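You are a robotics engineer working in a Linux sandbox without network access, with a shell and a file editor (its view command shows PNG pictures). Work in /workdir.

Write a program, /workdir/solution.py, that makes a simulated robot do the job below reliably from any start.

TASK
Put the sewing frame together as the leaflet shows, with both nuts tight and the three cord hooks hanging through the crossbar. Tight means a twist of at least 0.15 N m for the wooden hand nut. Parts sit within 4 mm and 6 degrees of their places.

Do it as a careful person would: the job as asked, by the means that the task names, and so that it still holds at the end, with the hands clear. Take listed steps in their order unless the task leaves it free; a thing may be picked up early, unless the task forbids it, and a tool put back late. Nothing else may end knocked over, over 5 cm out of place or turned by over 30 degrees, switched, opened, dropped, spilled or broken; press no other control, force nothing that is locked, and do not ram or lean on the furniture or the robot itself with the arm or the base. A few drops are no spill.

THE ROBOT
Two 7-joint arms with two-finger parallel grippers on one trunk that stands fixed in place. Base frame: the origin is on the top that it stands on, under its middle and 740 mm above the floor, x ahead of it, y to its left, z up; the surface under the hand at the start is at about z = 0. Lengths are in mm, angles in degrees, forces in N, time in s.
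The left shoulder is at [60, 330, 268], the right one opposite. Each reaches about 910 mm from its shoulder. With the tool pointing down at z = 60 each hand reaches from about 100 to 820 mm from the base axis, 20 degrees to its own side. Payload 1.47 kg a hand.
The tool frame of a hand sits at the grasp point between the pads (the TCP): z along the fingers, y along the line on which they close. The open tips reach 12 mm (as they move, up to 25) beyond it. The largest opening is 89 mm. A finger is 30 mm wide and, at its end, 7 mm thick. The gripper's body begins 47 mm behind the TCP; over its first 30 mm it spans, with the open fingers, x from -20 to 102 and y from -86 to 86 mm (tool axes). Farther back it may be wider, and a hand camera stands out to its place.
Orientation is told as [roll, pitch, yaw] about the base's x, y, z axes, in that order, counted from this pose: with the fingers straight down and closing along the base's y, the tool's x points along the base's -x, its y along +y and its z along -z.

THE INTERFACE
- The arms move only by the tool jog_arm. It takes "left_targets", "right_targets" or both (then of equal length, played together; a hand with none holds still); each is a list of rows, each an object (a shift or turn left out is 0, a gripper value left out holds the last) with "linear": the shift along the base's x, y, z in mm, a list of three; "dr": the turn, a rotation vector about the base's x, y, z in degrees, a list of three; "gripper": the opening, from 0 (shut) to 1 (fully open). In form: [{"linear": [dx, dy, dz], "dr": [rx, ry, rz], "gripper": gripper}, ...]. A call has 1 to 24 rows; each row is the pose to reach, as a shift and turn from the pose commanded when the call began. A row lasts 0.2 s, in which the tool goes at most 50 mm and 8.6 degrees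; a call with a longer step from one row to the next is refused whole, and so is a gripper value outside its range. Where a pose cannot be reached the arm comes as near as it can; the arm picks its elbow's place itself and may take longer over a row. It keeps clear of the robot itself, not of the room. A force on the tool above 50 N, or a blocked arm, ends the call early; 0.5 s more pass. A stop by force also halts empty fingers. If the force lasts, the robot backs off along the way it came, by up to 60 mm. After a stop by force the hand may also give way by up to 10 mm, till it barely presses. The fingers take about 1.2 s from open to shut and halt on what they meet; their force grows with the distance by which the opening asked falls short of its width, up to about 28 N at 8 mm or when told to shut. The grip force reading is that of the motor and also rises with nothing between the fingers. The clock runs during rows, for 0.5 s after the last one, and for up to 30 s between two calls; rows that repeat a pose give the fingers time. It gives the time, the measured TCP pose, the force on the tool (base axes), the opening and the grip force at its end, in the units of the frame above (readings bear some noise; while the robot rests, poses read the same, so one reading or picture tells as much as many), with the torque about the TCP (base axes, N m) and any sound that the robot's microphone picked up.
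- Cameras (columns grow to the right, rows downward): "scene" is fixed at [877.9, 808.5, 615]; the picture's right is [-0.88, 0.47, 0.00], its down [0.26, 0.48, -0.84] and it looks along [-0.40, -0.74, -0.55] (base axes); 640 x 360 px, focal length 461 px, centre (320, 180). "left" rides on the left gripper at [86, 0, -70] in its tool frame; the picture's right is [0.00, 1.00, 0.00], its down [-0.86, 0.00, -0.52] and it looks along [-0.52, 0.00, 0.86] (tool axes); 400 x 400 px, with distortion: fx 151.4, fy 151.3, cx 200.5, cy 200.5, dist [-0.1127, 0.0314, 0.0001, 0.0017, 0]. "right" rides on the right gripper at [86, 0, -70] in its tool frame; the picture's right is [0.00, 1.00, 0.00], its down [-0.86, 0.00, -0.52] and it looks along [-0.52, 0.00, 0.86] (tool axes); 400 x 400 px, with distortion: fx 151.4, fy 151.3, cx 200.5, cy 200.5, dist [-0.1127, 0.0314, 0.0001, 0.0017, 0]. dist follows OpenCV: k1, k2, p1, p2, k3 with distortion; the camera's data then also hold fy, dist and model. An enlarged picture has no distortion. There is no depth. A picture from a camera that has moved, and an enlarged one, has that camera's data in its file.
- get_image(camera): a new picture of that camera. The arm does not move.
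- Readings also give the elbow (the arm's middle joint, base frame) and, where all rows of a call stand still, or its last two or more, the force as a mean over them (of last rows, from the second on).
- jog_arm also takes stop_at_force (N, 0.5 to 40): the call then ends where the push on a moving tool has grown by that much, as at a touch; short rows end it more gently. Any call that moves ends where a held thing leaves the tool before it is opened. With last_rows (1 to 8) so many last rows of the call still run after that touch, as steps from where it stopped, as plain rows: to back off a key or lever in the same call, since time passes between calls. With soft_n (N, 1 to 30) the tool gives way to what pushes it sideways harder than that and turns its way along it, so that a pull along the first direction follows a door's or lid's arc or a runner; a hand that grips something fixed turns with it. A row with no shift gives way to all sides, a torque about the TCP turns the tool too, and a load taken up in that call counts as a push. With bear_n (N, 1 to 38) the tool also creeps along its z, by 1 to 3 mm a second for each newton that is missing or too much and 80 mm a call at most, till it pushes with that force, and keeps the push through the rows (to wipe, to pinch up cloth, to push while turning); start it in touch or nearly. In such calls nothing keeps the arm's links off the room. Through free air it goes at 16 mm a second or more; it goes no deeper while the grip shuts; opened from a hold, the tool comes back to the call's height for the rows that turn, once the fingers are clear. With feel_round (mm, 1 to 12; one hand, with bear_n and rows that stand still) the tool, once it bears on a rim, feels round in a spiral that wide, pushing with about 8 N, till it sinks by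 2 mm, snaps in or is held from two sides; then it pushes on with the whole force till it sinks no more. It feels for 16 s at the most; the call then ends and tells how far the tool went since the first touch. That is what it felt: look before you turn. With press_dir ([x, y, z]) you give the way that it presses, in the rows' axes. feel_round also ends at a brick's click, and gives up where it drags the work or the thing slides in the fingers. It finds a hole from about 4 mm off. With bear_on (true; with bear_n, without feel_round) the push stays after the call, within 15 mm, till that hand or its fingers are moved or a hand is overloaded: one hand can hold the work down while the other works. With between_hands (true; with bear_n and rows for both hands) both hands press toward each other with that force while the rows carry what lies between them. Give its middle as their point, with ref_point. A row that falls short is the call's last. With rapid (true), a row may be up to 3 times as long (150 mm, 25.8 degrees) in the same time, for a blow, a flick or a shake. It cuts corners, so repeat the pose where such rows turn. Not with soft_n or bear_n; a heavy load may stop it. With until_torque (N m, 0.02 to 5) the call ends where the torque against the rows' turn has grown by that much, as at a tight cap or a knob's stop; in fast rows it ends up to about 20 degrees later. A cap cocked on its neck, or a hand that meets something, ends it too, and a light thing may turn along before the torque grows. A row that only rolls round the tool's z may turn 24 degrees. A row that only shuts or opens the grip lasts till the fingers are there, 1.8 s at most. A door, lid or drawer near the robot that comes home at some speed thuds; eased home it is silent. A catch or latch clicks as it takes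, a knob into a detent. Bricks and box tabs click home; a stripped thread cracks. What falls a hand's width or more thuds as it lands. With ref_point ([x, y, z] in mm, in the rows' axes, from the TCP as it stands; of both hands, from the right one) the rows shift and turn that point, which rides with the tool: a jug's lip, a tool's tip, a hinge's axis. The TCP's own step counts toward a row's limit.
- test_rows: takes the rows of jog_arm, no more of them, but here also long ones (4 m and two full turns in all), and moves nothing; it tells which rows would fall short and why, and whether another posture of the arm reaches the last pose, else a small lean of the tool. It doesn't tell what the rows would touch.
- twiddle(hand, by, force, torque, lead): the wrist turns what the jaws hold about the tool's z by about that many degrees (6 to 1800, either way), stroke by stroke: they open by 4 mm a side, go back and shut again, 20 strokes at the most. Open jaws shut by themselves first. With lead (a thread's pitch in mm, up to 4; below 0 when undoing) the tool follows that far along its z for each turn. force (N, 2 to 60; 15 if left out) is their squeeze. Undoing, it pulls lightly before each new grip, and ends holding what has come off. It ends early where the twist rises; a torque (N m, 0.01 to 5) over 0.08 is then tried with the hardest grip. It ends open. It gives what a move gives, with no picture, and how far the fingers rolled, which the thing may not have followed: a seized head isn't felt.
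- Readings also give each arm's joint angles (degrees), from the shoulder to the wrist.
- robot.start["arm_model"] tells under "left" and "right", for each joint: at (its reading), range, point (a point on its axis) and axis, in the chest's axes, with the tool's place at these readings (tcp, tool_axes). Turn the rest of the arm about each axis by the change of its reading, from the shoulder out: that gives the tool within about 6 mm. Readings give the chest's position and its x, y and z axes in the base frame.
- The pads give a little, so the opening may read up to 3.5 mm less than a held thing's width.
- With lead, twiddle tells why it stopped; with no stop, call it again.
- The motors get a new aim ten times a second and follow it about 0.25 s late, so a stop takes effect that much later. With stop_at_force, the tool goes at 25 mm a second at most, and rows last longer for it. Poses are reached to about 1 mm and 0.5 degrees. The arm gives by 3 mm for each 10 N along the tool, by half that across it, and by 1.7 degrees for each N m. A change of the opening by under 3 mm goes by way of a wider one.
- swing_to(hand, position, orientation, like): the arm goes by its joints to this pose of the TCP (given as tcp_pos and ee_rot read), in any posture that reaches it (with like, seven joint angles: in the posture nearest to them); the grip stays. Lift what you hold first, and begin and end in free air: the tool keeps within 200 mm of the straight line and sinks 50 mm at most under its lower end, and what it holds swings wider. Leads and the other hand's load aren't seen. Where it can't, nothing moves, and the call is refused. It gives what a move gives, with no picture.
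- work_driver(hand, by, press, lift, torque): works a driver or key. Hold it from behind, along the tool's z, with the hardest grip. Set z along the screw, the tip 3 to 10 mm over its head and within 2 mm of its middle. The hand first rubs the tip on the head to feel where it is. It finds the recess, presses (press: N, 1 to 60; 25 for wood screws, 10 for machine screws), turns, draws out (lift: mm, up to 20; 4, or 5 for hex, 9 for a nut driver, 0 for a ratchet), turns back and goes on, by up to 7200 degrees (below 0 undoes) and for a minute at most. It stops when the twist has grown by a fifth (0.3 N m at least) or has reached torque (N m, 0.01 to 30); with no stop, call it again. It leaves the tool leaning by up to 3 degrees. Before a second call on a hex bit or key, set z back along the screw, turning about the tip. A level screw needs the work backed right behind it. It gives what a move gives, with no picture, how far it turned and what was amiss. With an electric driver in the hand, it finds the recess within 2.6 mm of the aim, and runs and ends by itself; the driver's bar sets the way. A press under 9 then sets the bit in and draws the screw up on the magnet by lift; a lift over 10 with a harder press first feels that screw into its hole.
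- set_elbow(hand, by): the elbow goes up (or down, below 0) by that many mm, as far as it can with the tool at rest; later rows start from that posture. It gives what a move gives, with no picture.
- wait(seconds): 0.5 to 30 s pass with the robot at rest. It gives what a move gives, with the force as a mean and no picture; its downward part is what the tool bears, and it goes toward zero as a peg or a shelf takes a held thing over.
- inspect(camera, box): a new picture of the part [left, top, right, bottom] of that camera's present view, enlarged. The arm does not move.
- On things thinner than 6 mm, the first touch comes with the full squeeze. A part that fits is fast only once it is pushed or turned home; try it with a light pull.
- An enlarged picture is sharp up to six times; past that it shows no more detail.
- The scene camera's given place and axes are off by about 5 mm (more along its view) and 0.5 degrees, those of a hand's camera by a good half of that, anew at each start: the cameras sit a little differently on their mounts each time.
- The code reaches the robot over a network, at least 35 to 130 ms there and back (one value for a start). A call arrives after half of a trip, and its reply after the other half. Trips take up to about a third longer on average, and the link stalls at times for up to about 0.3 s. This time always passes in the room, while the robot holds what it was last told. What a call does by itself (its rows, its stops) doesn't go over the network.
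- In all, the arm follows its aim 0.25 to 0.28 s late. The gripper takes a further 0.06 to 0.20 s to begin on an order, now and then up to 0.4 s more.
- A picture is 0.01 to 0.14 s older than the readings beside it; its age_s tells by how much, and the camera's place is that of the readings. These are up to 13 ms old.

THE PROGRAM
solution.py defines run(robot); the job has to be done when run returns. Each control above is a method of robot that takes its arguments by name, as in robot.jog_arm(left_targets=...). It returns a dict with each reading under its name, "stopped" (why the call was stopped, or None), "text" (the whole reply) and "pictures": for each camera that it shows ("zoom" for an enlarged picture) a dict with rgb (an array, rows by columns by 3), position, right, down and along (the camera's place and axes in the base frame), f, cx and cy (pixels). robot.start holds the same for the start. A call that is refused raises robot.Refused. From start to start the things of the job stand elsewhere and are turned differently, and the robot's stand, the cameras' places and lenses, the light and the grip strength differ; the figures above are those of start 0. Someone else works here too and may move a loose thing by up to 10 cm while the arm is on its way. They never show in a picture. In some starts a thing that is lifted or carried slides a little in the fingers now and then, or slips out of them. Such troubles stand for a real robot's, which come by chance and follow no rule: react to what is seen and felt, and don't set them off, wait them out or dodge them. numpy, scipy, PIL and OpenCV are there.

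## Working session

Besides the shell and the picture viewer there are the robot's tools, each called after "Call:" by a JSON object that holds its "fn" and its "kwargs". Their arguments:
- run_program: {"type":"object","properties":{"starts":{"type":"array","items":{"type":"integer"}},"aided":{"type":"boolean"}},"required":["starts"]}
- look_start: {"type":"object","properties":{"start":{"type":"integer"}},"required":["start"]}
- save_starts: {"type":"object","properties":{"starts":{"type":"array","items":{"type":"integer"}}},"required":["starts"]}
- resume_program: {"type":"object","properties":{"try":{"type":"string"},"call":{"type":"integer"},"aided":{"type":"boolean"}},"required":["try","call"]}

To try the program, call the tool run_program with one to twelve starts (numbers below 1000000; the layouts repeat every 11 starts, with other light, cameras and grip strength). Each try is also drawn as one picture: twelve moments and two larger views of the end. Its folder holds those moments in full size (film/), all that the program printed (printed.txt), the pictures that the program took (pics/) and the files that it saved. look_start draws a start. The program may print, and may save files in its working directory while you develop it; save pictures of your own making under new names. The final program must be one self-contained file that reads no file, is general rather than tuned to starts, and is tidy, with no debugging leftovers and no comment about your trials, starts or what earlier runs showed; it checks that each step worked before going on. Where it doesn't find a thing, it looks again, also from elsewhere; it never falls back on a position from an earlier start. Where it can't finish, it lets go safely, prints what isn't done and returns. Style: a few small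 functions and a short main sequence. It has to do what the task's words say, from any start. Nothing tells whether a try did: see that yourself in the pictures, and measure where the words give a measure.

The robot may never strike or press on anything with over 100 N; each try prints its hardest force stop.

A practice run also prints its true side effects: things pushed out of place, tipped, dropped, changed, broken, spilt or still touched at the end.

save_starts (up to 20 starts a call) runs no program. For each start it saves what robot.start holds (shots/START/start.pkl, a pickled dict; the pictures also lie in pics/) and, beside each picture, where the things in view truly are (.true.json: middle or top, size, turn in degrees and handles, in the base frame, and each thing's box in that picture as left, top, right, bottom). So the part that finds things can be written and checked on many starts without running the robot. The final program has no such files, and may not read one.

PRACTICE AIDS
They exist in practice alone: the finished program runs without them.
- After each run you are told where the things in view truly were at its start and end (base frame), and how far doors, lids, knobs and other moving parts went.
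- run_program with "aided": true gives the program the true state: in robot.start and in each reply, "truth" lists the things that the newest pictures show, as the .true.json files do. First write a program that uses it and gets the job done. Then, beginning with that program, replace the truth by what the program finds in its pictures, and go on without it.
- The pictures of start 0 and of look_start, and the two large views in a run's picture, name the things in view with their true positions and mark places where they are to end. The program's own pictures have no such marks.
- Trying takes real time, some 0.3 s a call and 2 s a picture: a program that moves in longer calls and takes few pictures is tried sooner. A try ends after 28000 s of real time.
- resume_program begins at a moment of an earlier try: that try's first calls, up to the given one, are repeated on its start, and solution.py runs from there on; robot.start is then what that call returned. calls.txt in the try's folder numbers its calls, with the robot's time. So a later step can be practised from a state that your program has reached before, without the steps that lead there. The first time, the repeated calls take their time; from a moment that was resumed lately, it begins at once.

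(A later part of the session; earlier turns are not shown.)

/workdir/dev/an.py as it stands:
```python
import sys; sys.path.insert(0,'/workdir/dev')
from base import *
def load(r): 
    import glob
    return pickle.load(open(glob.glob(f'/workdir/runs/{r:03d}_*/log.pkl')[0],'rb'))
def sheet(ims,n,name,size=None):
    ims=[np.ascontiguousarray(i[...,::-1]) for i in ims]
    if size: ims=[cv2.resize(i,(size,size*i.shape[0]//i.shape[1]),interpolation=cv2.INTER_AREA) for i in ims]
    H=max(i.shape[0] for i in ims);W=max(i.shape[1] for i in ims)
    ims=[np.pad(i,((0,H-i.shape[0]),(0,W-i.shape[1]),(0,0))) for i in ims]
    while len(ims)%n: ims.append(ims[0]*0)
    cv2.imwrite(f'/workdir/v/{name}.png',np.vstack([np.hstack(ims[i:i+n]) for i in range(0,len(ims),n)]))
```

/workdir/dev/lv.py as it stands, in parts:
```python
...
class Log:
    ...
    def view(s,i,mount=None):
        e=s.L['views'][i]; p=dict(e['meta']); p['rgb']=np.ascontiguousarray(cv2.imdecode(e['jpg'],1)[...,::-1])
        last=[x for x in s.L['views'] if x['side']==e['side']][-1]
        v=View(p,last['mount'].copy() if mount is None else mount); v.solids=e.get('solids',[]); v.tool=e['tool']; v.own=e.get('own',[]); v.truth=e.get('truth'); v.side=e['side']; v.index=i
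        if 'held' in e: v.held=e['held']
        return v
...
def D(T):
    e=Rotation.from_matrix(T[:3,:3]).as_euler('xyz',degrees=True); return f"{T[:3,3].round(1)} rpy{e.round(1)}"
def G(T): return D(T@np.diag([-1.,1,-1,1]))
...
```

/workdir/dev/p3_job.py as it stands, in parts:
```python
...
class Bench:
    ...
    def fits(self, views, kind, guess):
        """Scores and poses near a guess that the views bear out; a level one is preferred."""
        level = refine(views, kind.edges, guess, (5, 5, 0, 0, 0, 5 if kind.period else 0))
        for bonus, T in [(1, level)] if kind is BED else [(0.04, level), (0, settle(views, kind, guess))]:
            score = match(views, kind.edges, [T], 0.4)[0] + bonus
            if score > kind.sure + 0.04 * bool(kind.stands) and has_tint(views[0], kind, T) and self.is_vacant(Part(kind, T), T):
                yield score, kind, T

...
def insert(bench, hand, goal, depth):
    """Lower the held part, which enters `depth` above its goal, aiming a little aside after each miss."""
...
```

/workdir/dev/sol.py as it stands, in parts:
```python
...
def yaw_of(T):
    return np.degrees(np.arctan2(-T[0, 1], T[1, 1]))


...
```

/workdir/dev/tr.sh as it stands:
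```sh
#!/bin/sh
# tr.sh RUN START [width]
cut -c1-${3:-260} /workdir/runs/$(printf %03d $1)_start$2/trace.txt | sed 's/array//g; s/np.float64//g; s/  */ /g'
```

View /workdir/v/a.png

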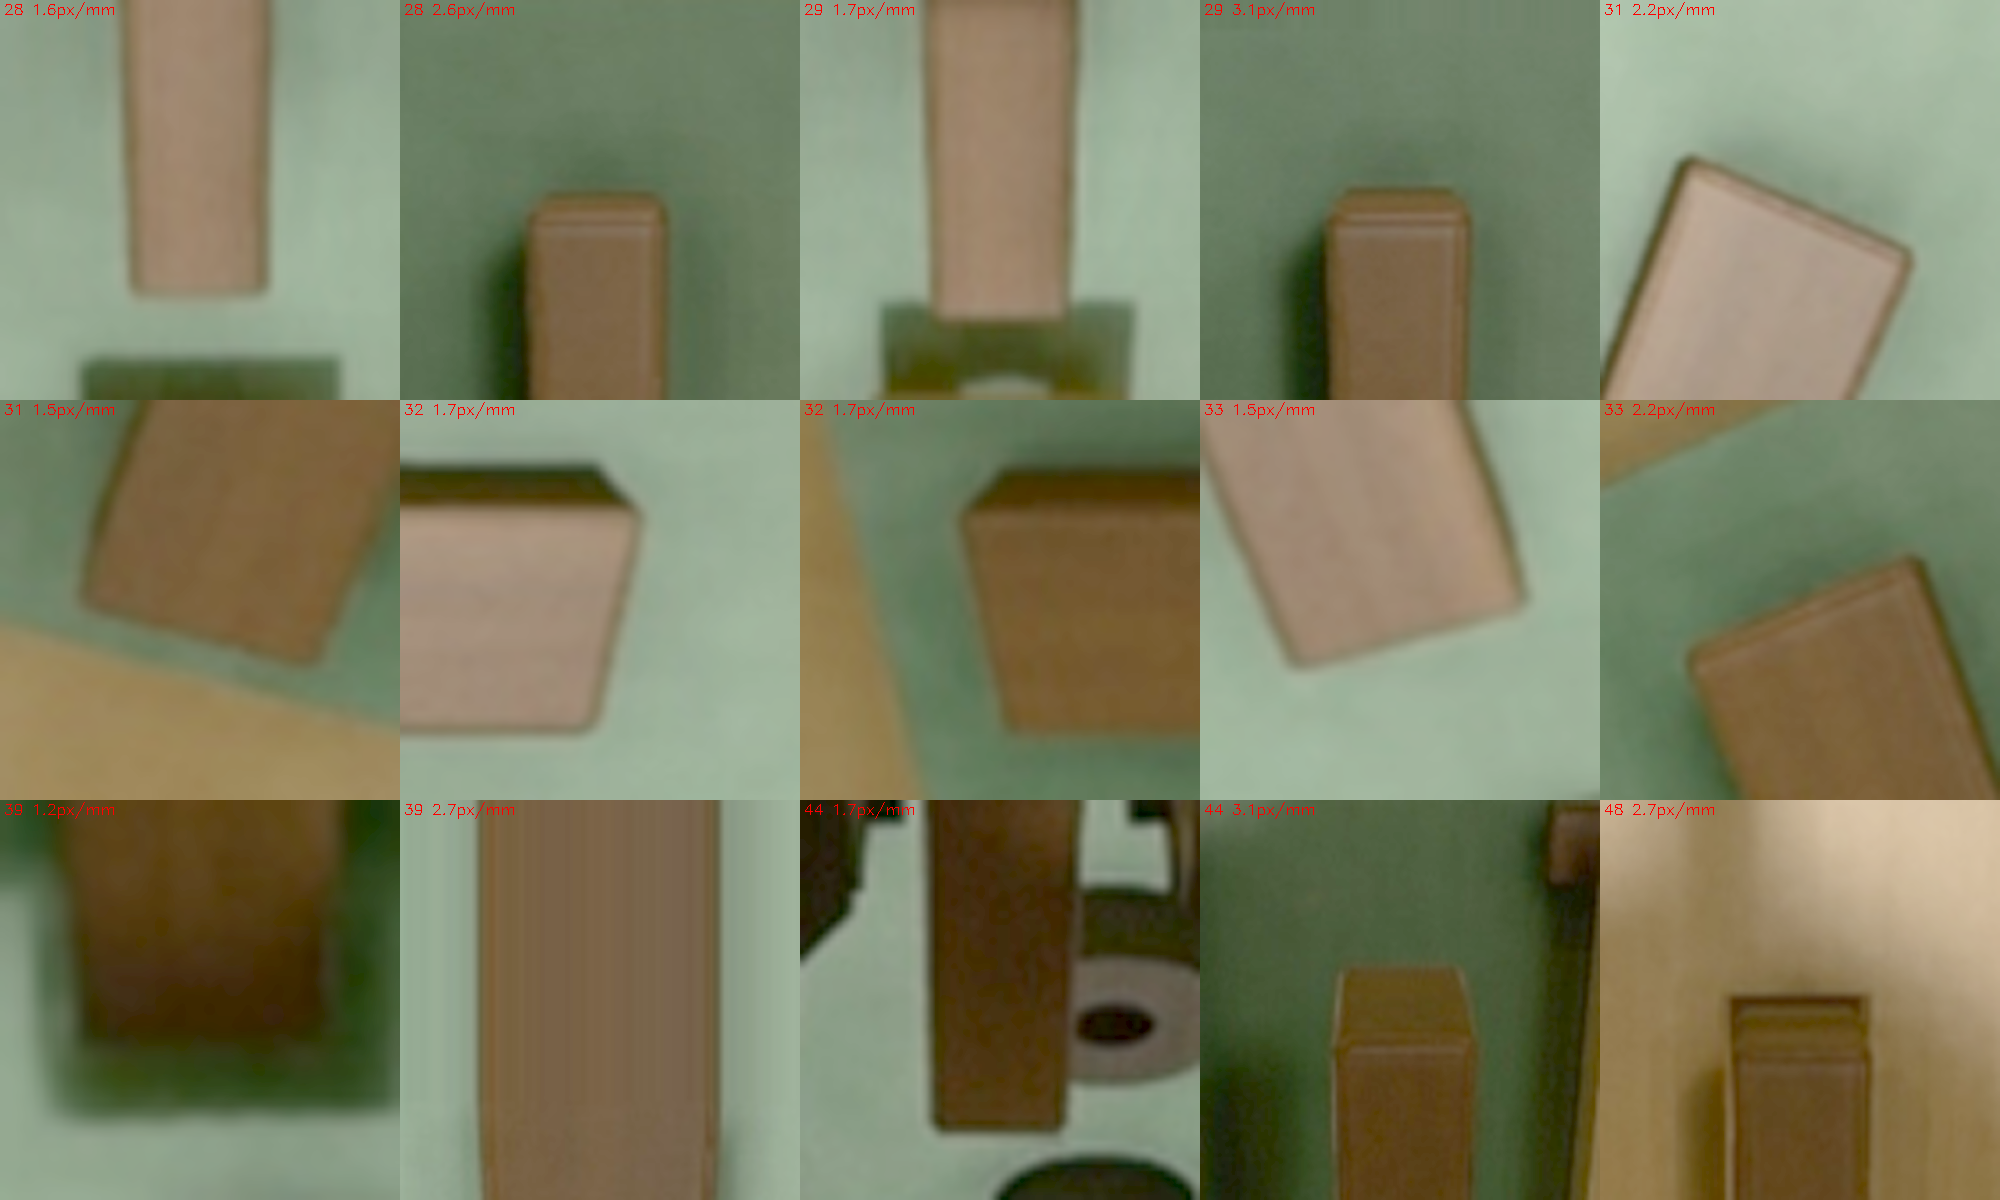

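```bash
cd /workdir/dev; cat > t23.py <<'E'
from lv import *
L=Log(22,2)
for n,k,r in L.calls:
    if 198<r['time']<396 and k.get('stop_at_force')==4: print(round(r['time']),r['right_tcp_pos'],r['right_ee_rot'],r['right_torque'],r['right_width'])
for t,k,T,vs in L.fits[26:33]: print(t,k,D(T),yaw_of(T).round(2),'| tool',G(L.view(vs[0]).tool), yaw_of(L.view(vs[0]).tool).round(2))
E
python t23.py; for r in 15 16 17 21 22; do N=0 python rep.py $r | awk '{printf "%s ", $4}'; echo; done; grep -h "seat fence" /workdir/runs/021_start*/trace.txt;  grep -B8 "seat fence" /workdir/runs/021_start9/trace.txt | cut -c1-150
```

```text
202 [383.6, 53.6, 83.1] [-0.1, -0.2, -90.3] [0.02, 0.02, -0.01] 11.8
215 [433.7, 52.3, 83.0] [0.1, -0.1, -90.3] [-0.03, -0.01, -0.01] 11.8
223 [433.2, 53.0, 82.9] [0.1, 0.0, -90.3] [0.0, 0.0, 0.01] 11.8
230 [431.6, 52.9, 83.0] [0.1, -0.2, -90.3] [-0.1, 0.02, 0.0] 11.8
235 [435.1, 52.3, 83.1] [-0.1, -0.2, -90.3] [0.01, -0.03, 0.02] 11.8
240 [432.5, 53.0, 83.1] [-0.1, -0.1, -90.3] [0.0, -0.02, -0.01] 11.8
247 [434.1, 51.7, 83.1] [-0.1, -0.2, -90.3] [0.01, -0.05, -0.02] 11.8
254 [431.3, 50.7, 82.9] [-0.2, -0.1, -90.3] [-0.01, -0.02, 0.01] 11.8
262 [433.3, 52.1, 81.9] [-0.1, -0.1, -90.3] [0.01, 0.04, 0.0] 11.8
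266 [435.8, 54.1, 82.9] [-0.1, -0.1, -90.3] [0.05, -0.01, -0.04] 11.8
270 [433.2, 54.5, 83.0] [-0.1, -0.1, -90.3] [0.01, -0.01, -0.01] 11.8
278 [432.2, 53.6, 83.0] [-0.1, -0.1, -90.3] [0.01, 0.06, -0.03] 11.8
285 [431.2, 51.5, 82.8] [-0.1, -0.1, -90.3] [0.0, 0.0, -0.01] 11.8
289 [432.3, 50.9, 83.1] [-0.1, -0.1, -90.3] [0.05, 0.0, 0.01] 11.8
297 [434.8, 51.3, 83.0] [-0.1, -0.1, -90.3] [0.04, 0.02, 0.0] 11.8
311 [383.1, 51.3, 83.0] [0.1, 0.0, -90.4] [-0.05, -0.02, 0.02] 11.8
323 [433.6, 52.2, 83.4] [0.3, 0.2, -90.3] [-0.08, 0.0, 0.0] 11.8
327 [433.2, 52.0, 82.4] [0.0, 0.7, -90.2] [0.04, 0.01, 0.02] 11.8
336 [431.1, 51.7, 82.9] [0.1, 0.2, -90.1] [0.06, 0.02, 0.01] 11.8
344 [435.3, 52.2, 83.0] [0.1, 0.2, -90.1] [0.01, 0.01, 0.02] 11.8
348 [432.3, 53.8, 83.0] [0.1, 0.2, -90.1] [-0.05, -0.01, 0.04] 11.8
356 [433.5, 52.0, 83.1] [0.1, 0.2, -90.1] [0.02, 0.03, 0.03] 11.8
361 [432.7, 51.3, 83.1] [0.1, 0.2, -90.1] [0.0, 0.04, 0.0] 11.8
365 [434.3, 54.1, 83.1] [0.1, 0.2, -90.1] [0.03, 0.01, -0.04] 11.8
370 [435.1, 53.5, 83.1] [0.1, 0.2, -90.1] [0.04, 0.01, 0.03] 11.8
376 [433.2, 54.4, 82.6] [0.1, 0.4, -90.0] [0.02, 0.0, -0.03] 11.8
380 [431.4, 53.8, 83.0] [0.1, 0.2, -90.0] [-0.07, -0.02, -0.01] 11.8
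384 [431.1, 51.4, 83.1] [0.1, 0.2, -90.0] [-0.07, 0.0, 0.03] 11.8
390 [433.1, 50.3, 80.8] [0.1, -0.1, -90.0] [-0.31, 0.06, -0.02] 11.8
sight frame bed [397.7  26.   12. ] rpy[ 0.   0.  -0.1] -0.06 | tool [381.6  53.3 125.2] rpy[ -0.3   0.  -90.3] -90.29
sight frame bed [397.1  26.4  12. ] rpy[ 0.   0.  -0.2] -0.19 | tool [495.   51.3 109.1] rpy[  0.1  -0.1 -90.3] -90.33
grasp fence strip [495.3  26.2  73.3] rpy[-0.2 -0.  -0.3] -0.25 | tool [494.9  51.4 109.2] rpy[  0.1  -0.1 -90.3] -90.32
sight frame bed [397.5  26.1  12. ] rpy[ 0.   0.  -0.1] -0.08 | tool [380.9  51.1 123.9] rpy[  0.1  -0.1 -90.4] -90.37
sight frame bed [397.4  26.5  12. ] rpy[ 0.   0.  -0.2] -0.18 | tool [495.3  50.7 109. ] rpy[  0.3   0.2 -90.3] -90.29
grasp fence strip [495.7  25.7  73.1] rpy[-0.1 -0.2 -0.2] -0.24 | tool [495.2  50.8 109.1] rpy[  0.3   0.2 -90.3] -90.29
seat fence strip [433.2  27.   39. ] rpy[0.  0.1 0.1] 0.07 | tool [432.2  50.6 131. ] rpy[  0.1  -0.2 -90. ] -90.0
fen fen!!F fen!!F fen!!F fen! fen!!F!!F fen fen  fen fen!!F! fen!! 
fen fen fen fen fen fen fen fen!! fen!!F!!F!!F!! fen fen fen! 
fen fen fen fen fen fen fen fen fen fen fen fen 
fen fen fen fen 
fen fen fen fenFF fenFF fen 
 219.1 c111 v42 seat fence strip -0.0 [ 0.  -0.3 -0.  -0.2  0.1  0.1] TRUE-est [-1.3  0.2  0. ] yaw -180.0 tilt 0
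 184.5 c90 v40 seat fence strip -0.0 [-0.4  0.4 -0.   1.   0.  -0.2] TRUE-est [ 0.  -0.2  0. ] yaw 0.0 tilt 0
 192.1 c92 v40 seat fence strip 0.0 [ 0.4 -0.5  0.   0.   0.2 -0.1] TRUE-est [-0.9  0.4 -0. ] yaw 0.0 tilt 0
 259.6 c120 v47 seat fence strip -0.0 [-0.1  0.5 -0.  -0.2 -0.   0.2] TRUE-est [ 0. -1.  0.] yaw 0.0 tilt 180
 222.3 c98 v43 CLOSE True right fence strip w 11.9 F [0.1, -0.4, -0.4] [ 0.1  0.2  0.5 -0.  -0.2 -0.2]
 234.7 c103 v44 sight r frame bed 8 [398.5  27.8  12. ] 0.2
 238.6 c104 v44    . jog r [4] [382.6, 52.9, 92.1] F [-0.3, -0.4, -0.1]  
 240.6 c105 v44 FELT 7.9
 242.8 c107 v45 sight r frame bed 8 [398.1  27.4  12. ] 0.2
 242.8 c108 v46 grasp fence strip 0.7 moved [ 0.2 -0.3  0.  -0.  -0.  -0.2] w 11.9 yaw -179.8 TRUE-est [-0.6 -0.1  5.5] yaw 0.0 tilt 177
 257.1 c117 v46    . jog r [5] [432.5, 52.5, 76.3] F [0.9, -0.4, 0.9]  
 257.1 c117 v46 lowered True -5.2 [-0.1  0.2] from [0.5 0.1]
 259.6 c120 v47 seat fence strip -0.0 [-0.1  0.5 -0.  -0.2 -0.   0.2] TRUE-est [ 0. -1.  0.] yaw 0.0 tilt 180
```

```bash
cd /workdir/runs; for f in 0*_start*/trace.txt; do grep -n "held thing left" $f | while IFS=: read n rest; do echo "== $f"; sed -n "$((n-3)),$((n+4))p" $f | grep -v "====" | sed 's/array//g; s/np.float64//g; s/  */ /g; s/the commanded pose is now the measured one//; s/{.hardest.*//' | cut -c1-190; done; done
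```

```text
== 014_start6/trace.txt
 103.7 c51 v30 sight l fence strip 15 [538.6 271.2 12. ] 0.1
 106.9 c53 v31 sight l fence strip 10 [538.7 271. 12. ] 0.1
 117.0 c59 v31 TROUBLE the fence strip slipped out of the fingers
 117.8 c60 v31 . jog l [] [495.3, 27.1, 110.7] F [0.2, -0.7, 0.7] stopped in row 1 (left hand): the held thing left the tool;  
 117.8 c60 v31 TROUBLE the left hand did not get there: stopped in row 1 (left hand): the held thing left the tool; 
 117.8 c60 v31 Traceback (most recent call last):
 File "solution.py", line 1061, in carry_out
 return assemble(bench, place)
== 014_start6/trace.txt
 106.9 c53 v31 sight l fence strip 10 [538.7 271. 12. ] 0.1
 117.0 c59 v31 TROUBLE the fence strip slipped out of the fingers
 117.8 c60 v31 . jog l [] [495.3, 27.1, 110.7] F [0.2, -0.7, 0.7] stopped in row 1 (left hand): the held thing left the tool;  
 117.8 c60 v31 TROUBLE the left hand did not get there: stopped in row 1 (left hand): the held thing left the tool; 
 117.8 c60 v31 Traceback (most recent call last):
 File "solution.py", line 1061, in carry_out
 return assemble(bench, place)
 File "solution.py", line 1134, in g
== 014_start6/trace.txt
 ~~~~~~~^^^^^^^^^^^^^^^^^^^^^^^^^^^^^^^^
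 File "solution.py", line 525, in go
 raise Trouble(f"the {self.side} hand did not get there: {stopped}")
<run_path>.Trouble: the left hand did not get there: stopped in row 1 (left hand): the held thing left the tool; 

 117.8 c60 v31 end cpu 35.642739848
== 014_start7/trace.txt
 100.8 c51 v30 sight l fence strip 15 [538.6 171.6 12. ] 0.2
 103.6 c53 v31 sight l fence strip 10 [538.5 171.4 12. ] 0.2
 109.0 c56 v31 . jog l [] [520.5, 82.4, 113.5] F [-2.0, -2.2, 0.6] stopped in row 7 (left hand): the held thing left the tool;  
 109.0 c56 v31 TROUBLE the fence strip slipped out of the fingers
 116.1 c61 v34 sight l fence strip 15 [534.9 162.2 12. ] 0.8
 123.5 c63 v35 sight l fence strip 15 [534.6 162.3 12. ] 0.8
== 015_start6/trace.txt
 195.3 c114 v49 sight r upright 10 [ 388.4 -258.6 16. ] -0.1
 208.2 c120 v50 sight r frame bed 8 [398.2 25.7 12. ] 0.2
 208.2 c123 v53 grasp upright 0.66 moved [-0.4 -0.3 -1.3 0.1 -0.1 1.1] w 11.7 yaw -1.2 TRUE-est [-0.9 0.8 -1.2] yaw 0.0 tilt 0
 212.2 c124 v53 . jog r [] [433.8, -85.1, 251.6] F [0.0, -0.3, -0.1] stopped in row 6 (right hand): the held thing left the tool;  
 213.8 c125 v53 TROUBLE the upright slipped out of the fingers
 215.1 c126 v53 SEARCH upright [435.1 -87.1 62.4] rpy[-0.3 -0.2 -0.2]
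 224.6 c132 v56 PIN False upright [525.8 -93.8 16. ] rpy[0. 0. 0.] -> [435.1 -87.1 62.4] rpy[-0.3 -0.2 -0.2] TRUE-est [ 35.4 1.5 -50.4] yaw 3.0 tilt 6
== 017_start0/trace.txt
 385.9 c230 v81 sight l cord hook 15 [352.5 327.1 27. ] -0.3
 388.1 c232 v82 sight l cord hook 10 [352.1 327.2 27. ] -0.3
 394.0 c236 v82 . jog l [8] [353.1, 326.6, 118.9] F [-0.3, -0.1, 0.0] stopped in row 7 (left hand): the held thing left the tool;  
 395.6 c237 v82 TROUBLE the cord hook slipped out of the fingers
 396.7 c238 v82 SEARCH cord hook [352.7 327.1 43. ] rpy[ 0. 0. -0.3]
 407.4 c244 v85 PIN True cord hook [352. 328.1 27. ] rpy[0. 0. 0.] -> [352.7 328.1 27.5] rpy[ 0. 0. -0.] TRUE-est [ 0.3 -1.1 -1. ] yaw 0.0 tilt 0
== 022_start2/trace.txt
 104.4 c48 v29 sight l fence strip 15 [537.3 271.3 12. ] 0.1
 107.5 c50 v30 sight l fence strip 10 [537.5 271.5 12. ] 0.1
 113.0 c53 v30 . jog l [] [499.5, 207.3, 120.5] F [-0.8, -1.8, 0.7] stopped in row 8 (left hand): the held thing left the tool;  
 114.5 c54 v30 TROUBLE the fence strip slipped out of the fingers
 115.5 c55 v30 SEARCH fence strip [498.7 207.4 84.7] rpy[-0.1 -0. -0.3]
 135.3 c63 v34 PIN True fence strip L [527.9 273. 12. ] rpy[ 0. 0. -0.3] -> L [528. 273.3 12. ] rpy[ 0. 0. -0.3] TRUE-est [1. 0.7 0.1] yaw 0.0 tilt 90
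== 022_start2/trace.txt
1094.2 c504 v107 . jog r [6] [532.8, -23.6, 39.3] F [0.0, 0.4, -0.5] None 
1095.6 c505 v107 . jog r [] [532.8, -23.6, 39.3] F [0.7, 0.0, 0.8] None 
1095.6 c505 v107 CLOSE True right cord hook w 4.2 F [0.7, 0.0, 0.8] [ 0.5 -0.1 -0.5 0. -0.1 0.3]
1098.6 c506 v107 . jog r [] [505.5, -15.8, 263.3] F [-0.1, -1.0, 1.2] stopped in row 11 (right hand): the held thing left the tool;  {'heard': 'thud', 'hardest press of base, trunk or arm so
1100.1 c507 v107 . jog r [] [505.0, -16.4, 260.4] F [-0.3, 0.7, -0.2] None 
1100.1 c507 v107 TROUBLE the cord hook slipped out of the fingers
1101.3 c508 v107 . jog r [] [503.7, -15.7, 294.3] F [0.8, -0.2, 0.2] None 
== 022_start3/trace.txt
1028.8 c417 v110 TROUBLE the crossbar cannot be made out
1028.8 c417 v110 LABFAIL
1028.8 c417 v110 PUTBACK
1034.5 c418 v110 . jog r [] [523.8, 25.5, 153.6] F [0.5, -0.5, -0.9] stopped in row 17 (right hand): the held thing left the tool;  {'heard': 'thud'}
1036.1 c419 v110 TROUBLE the cord hook slipped out of the fingers
1045.9 c423 v111 sight l cord hook 15 [353.1 317.8 27. ] 0.3
1048.2 c425 v112 sight l cord hook 10 [353.2 317.8 27. ] 0.3
== 022_start3/trace.txt
1112.2 c443 v117 sight l cord hook 15 [417.8 270. 12. ] -114.5
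1115.4 c445 v118 sight l cord hook 10 [417.8 270. 12. ] -114.7
1121.2 c448 v118 CLOSE True left cord hook w 4.5 F [0.0, -0.6, -0.1] [ 0.3 -0.2 -0.3 0.1 0.2 0.1]
1124.6 c449 v118 . jog l [] [430.7, 132.4, 297.8] F [-0.5, -1.9, 0.3] stopped in row 14 (left hand): the held thing left the tool;  {'heard': 'thud'}
1126.3 c450 v118 TROUBLE the cord hook slipped out of the fingers
1127.5 c451 v118 SEARCH cord hook [431.8 133.1 270.4] rpy[ -4.3 1.6 -148. ]
1160.0 c459 v122 PIN True cord hook L [546.1 2. 0. ] rpy[ 0. 0. -121.2] -> L [543.1 5.6 12. ] rpy[ 0. 0. -121.3] TRUE-est [-1.2 -0.6 0.2] yaw -33.0 tilt 81
== 022_start3/trace.txt
1181.9 c463 v123 sight r cord hook 15 [542.3 6. 12. ] -121.9
1185.2 c465 v124 sight r cord hook 10 [542.2 6.2 12. ] -122.1
1199.2 c472 v124 CLOSE True right cord hook w 4.3 F [0.6, -0.5, -0.2] [-0. 0. -0.6 0.3 -0.1 0.3]
1201.2 c473 v124 . jog r [] [538.2, 7.0, 189.1] F [-0.1, 0.4, 0.0] stopped in row 7 (right hand): the held thing left the tool;  
1202.9 c474 v124 TROUBLE the cord hook slipped out of the fingers
1202.9 c474 v124 LABFAIL
1211.0 c478 v124 end cpu 205.04133287899998
== 022_start6/trace.txt
 181.5 c90 v37 felt 0.0
 183.8 c92 v38 sight r frame bed 8 [398.2 25.8 12. ] -0.1
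 183.8 c94 v40 grasp upright 0.62 moved [ 0.6 0. 0. -0.2 0.6 -0. ] w 11.8 yaw -0.0 TRUE-est [ 0.9 -0.1 -0.1] yaw 0.0 tilt 0
 188.3 c95 v40 . jog r [] [435.6, 137.2, 254.8] F [-0.1, 0.3, 0.1] stopped in row 6 (right hand): the held thing left the tool;  
 189.9 c96 v40 TROUBLE the upright slipped out of the fingers
 192.3 c99 v41 seat upright None [0. 0. 0. 0. 0. 0.] TRUE-est [66.6 0.3 -8. ] yaw 0.0 tilt 0
 195.5 c101 v42 seat upright None [0. 0. 0. 0. 0. 0.] TRUE-est [66.6 0.3 -8. ] yaw 0.0 tilt 0
== 022_start6/trace.txt
 430.4 c227 v74 sight l crossbar 15 [538.2 26.3 20. ] -0.1
 434.1 c229 v75 sight l crossbar 10 [538.3 26.3 20. ] -0.1
 444.9 c236 v75 . jog l [] [539.0, 25.8, 228.6] F [0.6, -0.2, 4.1] stopped in row 8 (left hand): the held thing left the tool;  
 446.6 c237 v75 TROUBLE the crossbar slipped out of the fingers
 447.8 c238 v75 SEARCH crossbar [539.7 24.7 203.6] rpy[-0.4 -0.8 -0.1]
 468.8 c246 v79 PIN True crossbar [531.7 27.9 20. ] rpy[ 0. 0. 179.3] -> [531.9 27.8 20. ] rpy[ 0. 0. 179.3] TRUE-est [0.1 1.2 0. ] yaw -1.0 tilt 0
```

```bash
cd /workdir/dev; for s in 0 1 5 6; do echo "--- $s"; sh tr.sh 22 $s 200 | sed -n '/==== cord/,$p' | grep -E "INJ|PIN True|CLOSE|LABFAIL|MEET|MISS|jog . \[6\].*F \[[^]]*\] $" | sed 's/ *INJECTED.*/ INJ/' | awk '/CLOSE False|jog . \[6\]|MISS/{n++; if(n>4) next} /INJ/{n=0} {print}' | cut -c1-175; done
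```

```text
--- 0
 766.5 c317 v79 . jog l [] [385.2, 261.9, 340.2] F [-0.7, -0.2, -0.3] INJ
1590.2 c541 v188 LABFAIL
1624.2 c552 v190 . jog l [] [494.5, 125.0, 314.8] F [0.6, -0.3, 0.1] INJ
1660.0 c562 v194 PIN True cord hook L [471.9 196.8 12. ] rpy[ 0. 0. -7.8] -> L [472.3 194.7 14.9] rpy[-6.9 0.4 -0.7] TRUE-est [ 0.6 -0.7 -0.6] yaw -75.0 tilt 88
1679.5 c567 v196 . jog l [6] [472.5, 195.0, 192.3] F [0.3, 0.4, -0.1] 
1679.5 c567 v196 CLOSE False left cord hook w 22.4 F [0.3, 0.4, -0.1] [ 0.1 0. 150.1 0. 0.1 -0.3]
1693.3 c574 v198 . jog l [6] [473.7, 195.9, 191.2] F [0.5, -0.2, -0.1] 
1693.3 c574 v198 CLOSE False left cord hook w 22.4 F [0.5, -0.2, -0.1] [ 1. 0.6 149. -0.1 0.3 -0.3]
1771.1 c605 v208 PIN True cord hook L [471.6 196.9 12. ] rpy[ 0. 0. -2.1] -> L [472.2 194.8 15. ] rpy[-7. 0.1 -0.8] TRUE-est [ 0.8 -0.8 -0.7] yaw -78.0 tilt 88
1847.0 c639 v218 LABFAIL
1871.3 c651 v220 . jog l [] [460.4, 237.9, 338.8] F [-0.3, -0.3, 0.2] INJ
1906.4 c661 v224 PIN True cord hook L [470.1 291.3 12. ] rpy[ 0. 0. -117.1] -> L [469.8 291.3 12. ] rpy[ 0. 0. -116.6] TRUE-est [ 0.1 -0.3 0.2] yaw -28.0 tilt 81
1926.3 c666 v226 . jog l [6] [469.3, 292.1, 191.3] F [0.0, 0.8, 0.7] 
1926.3 c666 v226 CLOSE False left cord hook w 22.1 F [0.0, 0.8, 0.7] [ 1.5 -0.5 151.9 -0.2 0. -0.1]
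1935.2 c672 v228 . jog l [6] [467.9, 293.0, 190.1] F [0.7, 0.3, 0.3] 
1935.2 c672 v228 CLOSE False left cord hook w 14.0 F [0.7, 0.3, 0.3] [ 0. 0.8 150.5 -0.2 -0.1 -0.2]
2017.6 c704 v238 PIN True cord hook L [469.5 291.2 12. ] rpy[ 0. 0. -117.2] -> L [469.5 291.2 12. ] rpy[ 0. 0. -117.] TRUE-est [ 0.4 -0.1 0.2] yaw -28.0 tilt 81
2097.9 c738 v248 LABFAIL
--- 1
 746.3 c303 v79 . jog l [] [495.7, -123.0, 315.7] F [-0.3, 0.2, 0.6] INJ
 788.5 c316 v83 PIN True cord hook L [ 571.1 -155.1 12. ] rpy[ 0. 0. 21.2] -> L [ 571.6 -154.7 12. ] rpy[ 0. 0. 22.1] TRUE-est [-0.6 -0.4 0.2] yaw -249.0 tilt 81
 811.6 c321 v85 . jog r [6] [572.1, -157.5, 44.5] F [-0.3, -0.1, 1.3] 
 811.6 c321 v85 CLOSE False right cord hook w 22.5 F [-0.3, -0.1, 1.3] [-0.4 -0.5 4.9 -0.3 0.2 -0.2]
 825.4 c328 v87 . jog r [6] [571.9, -158.1, 44.5] F [-0.1, -0.3, 1.3] 
 825.4 c328 v87 CLOSE False right cord hook w 22.5 F [-0.1, -0.3, 1.3] [-0. -0.6 4.9 0.1 0.2 -0.1]
 904.8 c359 v97 PIN True cord hook L [ 571.2 -154.9 12. ] rpy[ 0. 0. 22.5] -> L [ 571.5 -154.8 12. ] rpy[ 0. 0. 22.6] TRUE-est [-0.4 -0.3 0.2] yaw -249.0 tilt 82
 986.1 c393 v107 LABFAIL
1009.2 c404 v109 . jog l [] [424.0, 49.0, 340.6] F [-0.3, 0.1, 0.2] INJ
1048.2 c414 v113 PIN True cord hook L [443.2 83.5 12. ] rpy[ 0. 0. -80.8] -> L [443.4 83.7 12. ] rpy[ 0. 0. -81.] TRUE-est [-0.5 0.3 0.2] yaw 9.0 tilt 81
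1070.8 c419 v115 . jog l [6] [441.1, 83.6, 210.8] F [-0.5, 2.0, 1.5] 
1070.8 c419 v115 CLOSE False left cord hook w 21.6 F [-0.5, 2.0, 1.5] [ 0.9 0.3 171.2 -0.2 0.1 -0.1]
1080.6 c425 v117 . jog l [6] [440.7, 83.7, 204.7] F [-0.3, 0.8, 0.9] 
1080.6 c425 v117 CLOSE False left cord hook w 14.3 F [-0.3, 0.8, 0.9] [ 0.6 0.3 165.3 -0.4 0.1 -0.3]
1164.7 c457 v127 PIN True cord hook L [443.4 83.2 12. ] rpy[ 0. 0. -81.1] -> L [443.5 83.5 12. ] rpy[ 0. 0. -81.1] TRUE-est [-0.6 0.5 0.2] yaw 9.0 tilt 81
1246.0 c491 v137 LABFAIL
1269.0 c501 v139 . jog l [] [496.0, -22.8, 315.1] F [0.0, 0.0, 0.6] INJ
1312.9 c513 v143 PIN True cord hook L [507.3 -31.1 12. ] rpy[ 0. 0. 90.8] -> L [507.4 -31.4 12. ] rpy[ 0. 0. 90.3] TRUE-est [-0.3 0.4 0.2] yaw 1.0 tilt 81
1337.5 c519 v145 CLOSE True right cord hook w 3.9 F [-0.6, 1.0, -0.9] [-0.1 -0. 1. 0.2 0.3 -0.1]
1348.7 c525 v147 MEET right 90 refined by [-1. -2.5 0.4 -1. 0.5 -0.9] TRUE-est [-0. -0.1 -2.2] yaw -87.0 tilt 45
1355.4 c528 v147 CLOSE True left cord hook w 19.7 F [0.2, 0.2, -0.2] [ 0.4 0.2 -0.5 0.3 -0.6 -0.1]
--- 5
 748.6 c303 v79 . jog l [] [460.8, -61.1, 319.1] F [0.4, 0.2, 0.0] INJ
 789.5 c315 v83 PIN True cord hook L [ 386.1 -110. 48. ] rpy[ 0. 0. -10.2] -> L [ 387.9 -112.6 50.7] rpy[-7. 0.3 -5.9] TRUE-est [ 0. 0.6 -0.4] yaw 77.0 tilt 88
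 801.8 c320 v85 . jog r [6] [388.1, -111.0, 185.0] F [-0.9, 1.1, 0.0] 
 801.8 c320 v85 CLOSE False right cord hook w 22.3 F [-0.9, 1.1, 0.0] [ -0.4 0.3 106.6 -0. -0.1 0.2]
 816.5 c327 v87 . jog r [6] [388.5, -110.8, 185.1] F [-1.1, 0.6, 0.3] 
 816.5 c327 v87 CLOSE False right cord hook w 22.3 F [-1.1, 0.6, 0.3] [ 0.4 0.5 106.7 0.3 0. 0.9]
1009.2 c384 v110 PIN True cord hook L [ 398.7 -113.7 48. ] rpy[ 0. 0. -11.3] -> L [ 398. -114.3 48. ] rpy[ 0. 0. -12.7] TRUE-est [-0. 1.1 0.2] yaw 78.0 tilt 81
1084.2 c418 v120 LABFAIL
1108.7 c429 v122 . jog l [] [495.5, -72.8, 315.3] F [0.4, -0.2, -0.2] INJ
1150.9 c441 v126 PIN True cord hook L [503.1 -93.2 12. ] rpy[ 0. 0. 106.8] -> L [503.2 -93.3 12. ] rpy[ 0. 0. 106.7] TRUE-est [-0.1 1.3 0.2] yaw 18.0 tilt 81
1173.3 c447 v128 CLOSE True right cord hook w 3.8 F [-0.1, 0.2, -0.6] [-0.2 -0.4 -0.6 0.1 -0.3 -0.1]
1185.7 c454 v130 MEET right 90 refined by [ 0.1 -0.9 -0.1 -0.6 0.1 -1.3] TRUE-est [ 0.1 -0.4 -1.5] yaw -82.0 tilt 46
1193.6 c458 v130 CLOSE True left cord hook w 19.6 F [0.1, 0.5, 0.3] [-0.1 -0.1 -0.6 -0. -0.5 0.1]
1241.6 c483 v135 . jog l [] [386.4, 155.9, 280.7] F [-0.4, -0.7, 0.0] INJ
1298.6 c499 v142 PIN True cord hook [381.6 116. 27. ] rpy[0. 0. 0.] -> L [403.9 94.1 12.2] rpy[ 0.2 -0. 23.5] TRUE-est [ 0.1 -0.1 0.1] yaw -66.0 tilt 81
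1314.7 c501 v143 MISS l cord hook 15 [403.9 94.1 12.2] 23.5
1464.9 c541 v163 PIN True cord hook L [ 398.2 -114.1 48. ] rpy[ 0. 0. -11.9] -> L [ 397.7 -114. 48. ] rpy[ 0. 0. -12.7] TRUE-est [0.3 0.9 0.2] yaw 78.0 tilt 81
1483.5 c546 v165 . jog l [6] [397.8, -116.1, 225.0] F [0.2, 0.5, 0.6] 
1483.5 c546 v165 CLOSE False left cord hook w 21.7 F [0.2, 0.5, 0.6] [ 0.1 0.1 149.3 -0.2 -0.5 0.2]
1497.2 c553 v167 . jog l [6] [397.9, -116.8, 224.9] F [-0.6, 0.4, 1.0] 
1674.9 c612 v190 PIN True cord hook L [ 401. -114. 48.] rpy[ 0. 0. -13.9] -> L [ 398. -114.1 48.2] rpy[ 0.4 -0. -12.7] TRUE-est [-0. 1. -0.] yaw 78.0 tilt 81
1746.6 c646 v200 LABFAIL
--- 6
 935.7 c378 v98 . jog l [] [447.5, 58.9, 322.3] F [-0.1, 0.4, 0.1] INJ
 972.1 c388 v102 PIN True cord hook L [534.7 98.4 12. ] rpy[ 0. 0. 84.2] -> L [536. 97.3 14.2] rpy[-6.4 0.1 82. ] TRUE-est [0.8 1.6 0.1] yaw 0.0 tilt 88
 993.6 c393 v104 . jog l [6] [535.6, 98.9, 45.9] F [-0.8, 0.6, 1.0] 
 993.6 c393 v104 CLOSE False left cord hook w 21.9 F [-0.8, 0.6, 1.0] [ 0. 0.6 4. 0.3 0.3 -0.1]
1009.6 c403 v108 . jog l [6] [539.5, 98.4, 47.4] F [-1.7, 0.0, 1.3] 
1009.6 c403 v108 CLOSE False left cord hook w 13.8 F [-1.7, 0.0, 1.3] [-0.1 0.2 5.5 0.1 0.2 -0.8]
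1087.6 c428 v116 PIN True cord hook L [534.5 97.9 12. ] rpy[ 0. 0. 82.3] -> L [535.9 97.4 13.9] rpy[-6.2 0. 82.4] TRUE-est [0.9 1.4 0.4] yaw 0.0 tilt 88
1182.9 c464 v126 LABFAIL
1209.2 c475 v128 . jog l [] [497.0, 26.3, 316.0] F [-0.1, 0.2, -0.6] INJ
1243.0 c485 v132 PIN True cord hook L [512. 27.6 12. ] rpy[ 0. 0. 88.6] -> L [511.8 27.1 12. ] rpy[ 0. 0. 88.] TRUE-est [0.4 0.9 0.2] yaw -2.0 tilt 81
1271.9 c494 v134 CLOSE True left cord hook w 4.0 F [-0.1, -0.3, 0.5] [ 0.1 0. 0.4 -0.1 -0.1 0.2]
1283.4 c500 v136 MEET left -90 refined by [-0.3 1.9 -1.5 -0.3 0.3 0.4] TRUE-est [-0. 1.5 -0.2] yaw 90.0 tilt 45
1289.2 c502 v136 CLOSE True right cord hook w 19.2 F [0.7, 1.0, -0.5] [-0.3 0.2 -0.5 0.1 -0.2 -0.2]
1302.0 c507 v137 MISS r crossbar 8 [432.5 26.1 194.5] -0.2
1426.2 c571 v147 PIN True cord hook L [534.9 88.7 12. ] rpy[ 0. 0. 89.5] -> L [534.8 88.2 12. ] rpy[ 0. 0. 88.2] TRUE-est [0.3 0.8 0.2] yaw 0.0 tilt 82
1444.8 c576 v149 . jog l [6] [536.5, 88.2, 47.1] F [0.1, 0.7, 0.2] 
1444.8 c576 v149 CLOSE False left cord hook w 21.9 F [0.1, 0.7, 0.2] [-0.9 -0.6 7.3 0.1 -0.1 -0.1]
1459.1 c587 v151 CLOSE True left cord hook w 4.8 F [-0.4, 0.0, 0.3] [-0.7 0.1 -0.1 -0.3 -0.1 0.1]
1470.5 c593 v153 MEET left -90 refined by [ 0.2 1. -0.1 0.3 -0.2 -0.4] TRUE-est [-0.6 1.2 -0.2] yaw -262.0 tilt 46
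1479.4 c598 v153 CLOSE True right cord hook w 19.5 F [0.6, -0.1, 0.5] [ 0.5 -0.2 -0.3 -0.5 0.2 0.2]
1492.4 c603 v154 MISS r crossbar 8 [426.6 41.2 194.5] 6.5
1510.5 c613 v159 LABFAIL
1561.8 c637 v161 . jog l [] [484.3, 104.0, 315.6] F [-0.1, -0.3, 1.5] INJ
1597.1 c647 v165 PIN True cord hook L [502.3 94. 12. ] rpy[ 0. 0. 90.2] -> L [502.4 94. 12. ] rpy[ 0. 0. 89.6] TRUE-est [0.7 1. 1.2] yaw -183.0 tilt 85
1624.5 c656 v167 CLOSE True left cord hook w 5.1 F [-0.1, -0.3, 1.2] [ 0.3 -0.5 0.3 -0.3 -0. 0.3]
1635.9 c662 v169 MEET left -90 refined by [-1.4 3.6 1.2 3.3 1.6 0.4] TRUE-est [-0.3 0.9 0.6] yaw -127.0 tilt 50
1643.8 c666 v169 CLOSE True right cord hook w 19.4 F [-0.5, -0.1, 0.3] [-0.3 -0. -0.2 -0. 0.2 0.1]
1657.2 c671 v170 MISS r crossbar 8 [431.1 42.1 194.5] 6.3
1664.8 c675 v172 MISS r crossbar 8 [432. 42. 194.5] 6.1
1672.4 c679 v174 MISS r crossbar 8 [434. 41. 194.5] 4.6
1680.9 c684 v176 MISS r crossbar 8 [436.3 42.7 194.5] 6.0
1699.5 c694 v181 LABFAIL
```

```bash
cd /workdir/dev; cat drops.py | head -40; python - <<'E'
import pickle,numpy as np
D=pickle.load(open('truthfit.pkl','rb')); print(type(D),len(D)); print(D[24] if isinstance(D,list) else list(D.items())[24])
E
grep -h "DROP\|LAND\|drop" /workdir/runs/017_start1/trace.txt | head -8
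```

```text
from lv import *
DROPS=[]
for s in range(12):
    L=Log(17,s)
    for d in L.L['drops']: d['L']=L; d['s']=s; DROPS.append(d)
DROPS.sort(key=lambda d:list(KINDS).index(d['kind']))
if __name__=='__main__':
    k=None
    for i,d in enumerate(DROPS):
        if d['kind']!=k: k=d['kind']; print('\n'+k)
        t=d['truth']
        print(f"{i}:s{d['s']} h{d['last'][2,3]:.0f} "+(f"d{norm(np.array(t['centre'][:2])-d['last'][:2,3]):.0f} z{t['centre'][2]:.0f} t{t.get('tilt')}" if t else 'none'),end=' | ')
<class 'list'> 104
(np.float64(0.8949559925993674), array([[-6.20280180e-01,  7.84369082e-01, -4.20024503e-03,
         4.98343107e+02],
       [-7.84373232e-01, -6.20288453e-01, -9.31941013e-04,
        -1.56254060e+01],
       [-3.33634921e-03,  2.71649523e-03,  9.99990745e-01,
         1.25012888e+01],
       [ 0.00000000e+00,  0.00000000e+00,  0.00000000e+00,
         1.00000000e+00]]))
 117.2 c59 v31 DROPPED fence strip [434.4   9.   84. ] ([490.0, 64.0, 18.0], 86.0, 90, [158.0, 12.0, 22.0])
 160.9 c85 v37 DROPPED upright [384.9  16.2  93.1] ([389.0, 133.0, 44.0], -94.0, 105, [28.0, 28.0, 210.0])
 195.3 c105 v43 DROPPED upright [ 384.9 -237.2   84.7] ([384.0, -177.0, 58.0], 7.0, 88, [28.0, 28.0, 210.0])
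 223.3 c123 v49 DROPPED collar [449.9 -29.5 238.9] ([503.0, -84.0, 18.0], 100.0, 180, [36.0, 36.0, 11.0])
 254.8 c146 v55 DROPPED collar [ 474.3 -270.5  213.6] ([489.0, -307.0, 18.0], 90.0, 0, [36.0, 36.0, 11.0])
 293.1 c169 v63 DROPPED crossbar [435.4 -71.9 245.2] ([447.0, -75.0, 55.0], 89.0, 0, [262.0, 26.0, 14.0])
 327.6 c190 v69 DROPPED hand nut [ 433.9 -160.4  278.4] ([413.0, -62.0, 56.0], -76.0, 180, [34.0, 39.0, 16.0])
 354.0 c208 v75 DROPPED hand nut [448.5 161.1 194.4] ([454.0, 212.0, 20.0], 85.0, 0, [34.0, 39.0, 16.0])
```

```bash
cd /workdir/dev; python drops.py; python lv.py 22 1 143 144 145 146; python - <<'E'
import sys; sys.path.insert(0,'/workdir/dev')
from lv import *
import glob
fs=sorted(glob.glob('/workdir/runs/022_start1/film/*')); print(fs)
E
```

```text
crossbar
0:s0 h249 d50 z19 t0 | 1:s1 h245 d12 z55 t0 | 2:s2 h245 d61 z19 t0 | 3:s3 h250 d59 z28 t4 | 4:s4 h246 d18 z64 t4 | 5:s5 h246 d12 z55 t0 | 6:s6 h245 d80 z28 t179 | 7:s7 h265 d35 z25 t3 | 8:s8 h246 d2 z180 t9 | 9:s9 h248 d46 z55 t180 | 10:s10 h246 d55 z55 t0 | 11:s11 h245 d18 z55 t0 | 
fence strip
12:s0 h85 d65 z59 t0 | 13:s1 h84 d78 z18 t90 | 14:s2 h85 d47 z23 t0 | 15:s3 h87 d58 z59 t0 | 16:s4 h88 d51 z59 t0 | 17:s5 h88 d55 z59 t0 | 18:s6 h85 d46 z59 t0 | 19:s7 h85 d67 z18 t90 | 20:s8 h85 d41 z18 t90 | 21:s9 h85 d87 z18 t90 | 22:s10 h86 d60 z23 t0 | 23:s11 h85 d43 z54 t90 | 
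collar
24:s0 h122 d53 z18 t0 | 25:s0 h273 d45 z18 t0 | 26:s1 h239 d76 z18 t180 | 27:s1 h214 d39 z18 t0 | 28:s2 h274 d5 z229 t34 | 29:s2 h254 d40 z18 t0 | 30:s3 h200 d54 z18 t180 | 31:s3 h256 d52 z18 t0 | 32:s4 h274 d40 z54 t0 | 33:s4 h174 d48 z18 t0 | 34:s6 h122 d53 z18 t0 | 35:s6 h178 d47 z18 t0 | 36:s7 h182 d58 z18 t0 | 37:s7 h255 d53 z18 t0 | 38:s8 h275 d83 z30 t54 | 39:s8 h255 d46 z18 t0 | 40:s9 h160 d47 z18 t180 | 41:s9 h195 d38 z18 t0 | 42:s10 h169 d47 z18 t0 | 43:s10 h275 d10 z54 t0 | 44:s11 h84 d47 z18 t0 | 45:s11 h275 d84 z18 t180 | 
hand nut
46:s0 h131 d103 z20 t180 | 47:s0 h196 d46 z20 t0 | 48:s1 h278 d101 z56 t180 | 49:s1 h194 d51 z20 t0 | 50:s2 h240 d74 z56 t180 | 51:s2 h275 d174 z29 t90 | 52:s3 h134 d100 z20 t180 | 53:s3 h272 d61 z20 t180 | 54:s4 h275 d66 z56 t0 | 55:s4 h274 d34 z20 t0 | 56:s5 h255 d53 z66 t38 | 57:s5 h274 d182 z29 t90 | 58:s6 h235 d49 z56 t0 | 59:s6 h215 d76 z20 t0 | 60:s7 h275 d43 z56 t180 | 61:s7 h265 d37 z20 t0 | 62:s8 h265 d109 z27 t152 | 63:s8 h274 d67 z20 t180 | 64:s9 h275 d148 z28 t30 | 65:s9 h276 d68 z29 t90 | 66:s10 h235 d21 z56 t180 | 67:s10 h256 d50 z20 t0 | 68:s11 h136 d216 z29 t90 | 69:s11 h275 d17 z70 t5 | 
upright
70:s0 h85 d44 z61 t91 | 71:s0 h85 d49 z121 t0 | 72:s1 h93 d117 z44 t105 | 73:s1 h85 d60 z58 t88 | 74:s2 h84 d61 z58 t88 | 75:s3 h84 d119 z131 t27 | 76:s4 h87 d119 z98 t38 | 77:s7 h88 d39 z59 t89 | 78:s8 h85 d48 z121 t0 | 79:s9 h82 d47 z61 t91 | 80:s9 h92 d102 z14 t92 | 81:s11 h85 d54 z59 t89 | 
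cord hook
82:s1 h238 d44 z19 t81 | 83:s1 h212 d48 z26 t99 | 84:s2 h239 d38 z28 t101 | 85:s2 h245 d194 z14 t97 | 86:s3 h160 d45 z38 t34 | 87:s3 h239 d51 z31 t108 | 88:s4 h236 d29 z19 t81 | 89:s4 h122 d46 z57 t0 | 90:s5 h162 d108 z19 t81 | 91:s5 h225 d98 z19 t82 | 92:s6 h240 d566 z-733 t81 | 93:s6 h149 d31 z19 t81 | 94:s7 h238 d22 z32 t110 | 95:s7 h239 d30 z28 t103 | 96:s8 h226 d191 z38 t35 | 97:s8 h238 d215 z19 t81 | 98:s9 h239 d38 z19 t81 | 99:s9 h148 d70 z19 t81 | 100:s10 h239 d158 z-733 t81 | 101:s10 h121 d48 z57 t0 | 102:s11 h239 d34 z19 t81 | 103:s11 h135 d134 z31 t180 | ['/workdir/runs/022_start1/film/00_0s.png', '/workdir/runs/022_start1/film/01_52s.png', '/workdir/runs/022_start1/film/02_90s.png', '/workdir/runs/022_start1/film/03_135s.png', '/workdir/runs/022_start1/film/04_199s.png', '/workdir/runs/022_start1/film/05_285s.png', '/workdir/runs/022_start1/film/06_449s.png', '/workdir/runs/022_start1/film/07_630s.png', '/workdir/runs/022_start1/film/08_832s.png', '/workdir/runs/022_start1/film/09_999s.png', '/workdir/runs/022_start1/film/10_1185s.png', '/workdir/runs/022_start1/film/11_1394s.png']
```

View /workdir/start0/pics/000_scene.png

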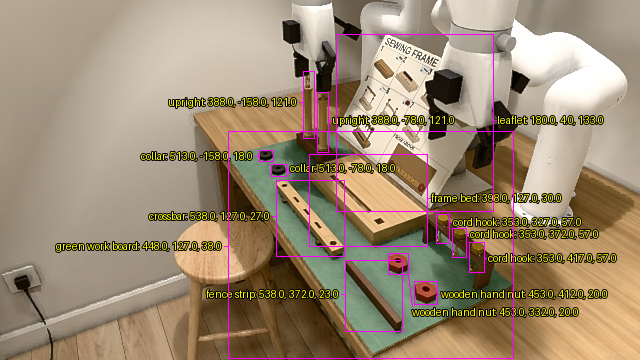

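```bash
cd /workdir; sed -n 318,324p runs/022_start1/calls.txt | cut -c1-160; cat > solution.py <<'E'
import numpy as np, cv2
def run(robot):
    s=robot.start
    print({k:v for k,v in s.items() if k.startswith('right') })
    r=robot.jog_arm(right_targets=[{"linear":[0,0,-1.0*(i+1)]} for i in range(8)],stop_at_force=6)
    print(r['text'][:900])
    a=robot.inspect(camera='scene',box=[260,0,520,200])['pictures']['zoom']['rgb']; cv2.imwrite('za.png',a[...,::-1])
    robot.swing_to(hand='left',position=[520,200,250],orientation=[-70,0,180])
    r=robot.get_image(camera='left'); cv2.imwrite('zb.png',r['pictures']['left']['rgb'][...,::-1])
    p=r['pictures']['left']; print(p['position'],p['along'])
    a=robot.inspect(camera='left',box=[100,60,300,260])['pictures']['zoom']['rgb']; cv2.imwrite('zc.png',a[...,::-1])
E
```

```text
318 805.7 s jog_arm
319 805.8 s inspect
320 808.7 s jog_arm
321 808.7 s inspect
322 811.6 s jog_arm
323 812.8 s jog_arm
324 814.4 s jog_arm
```

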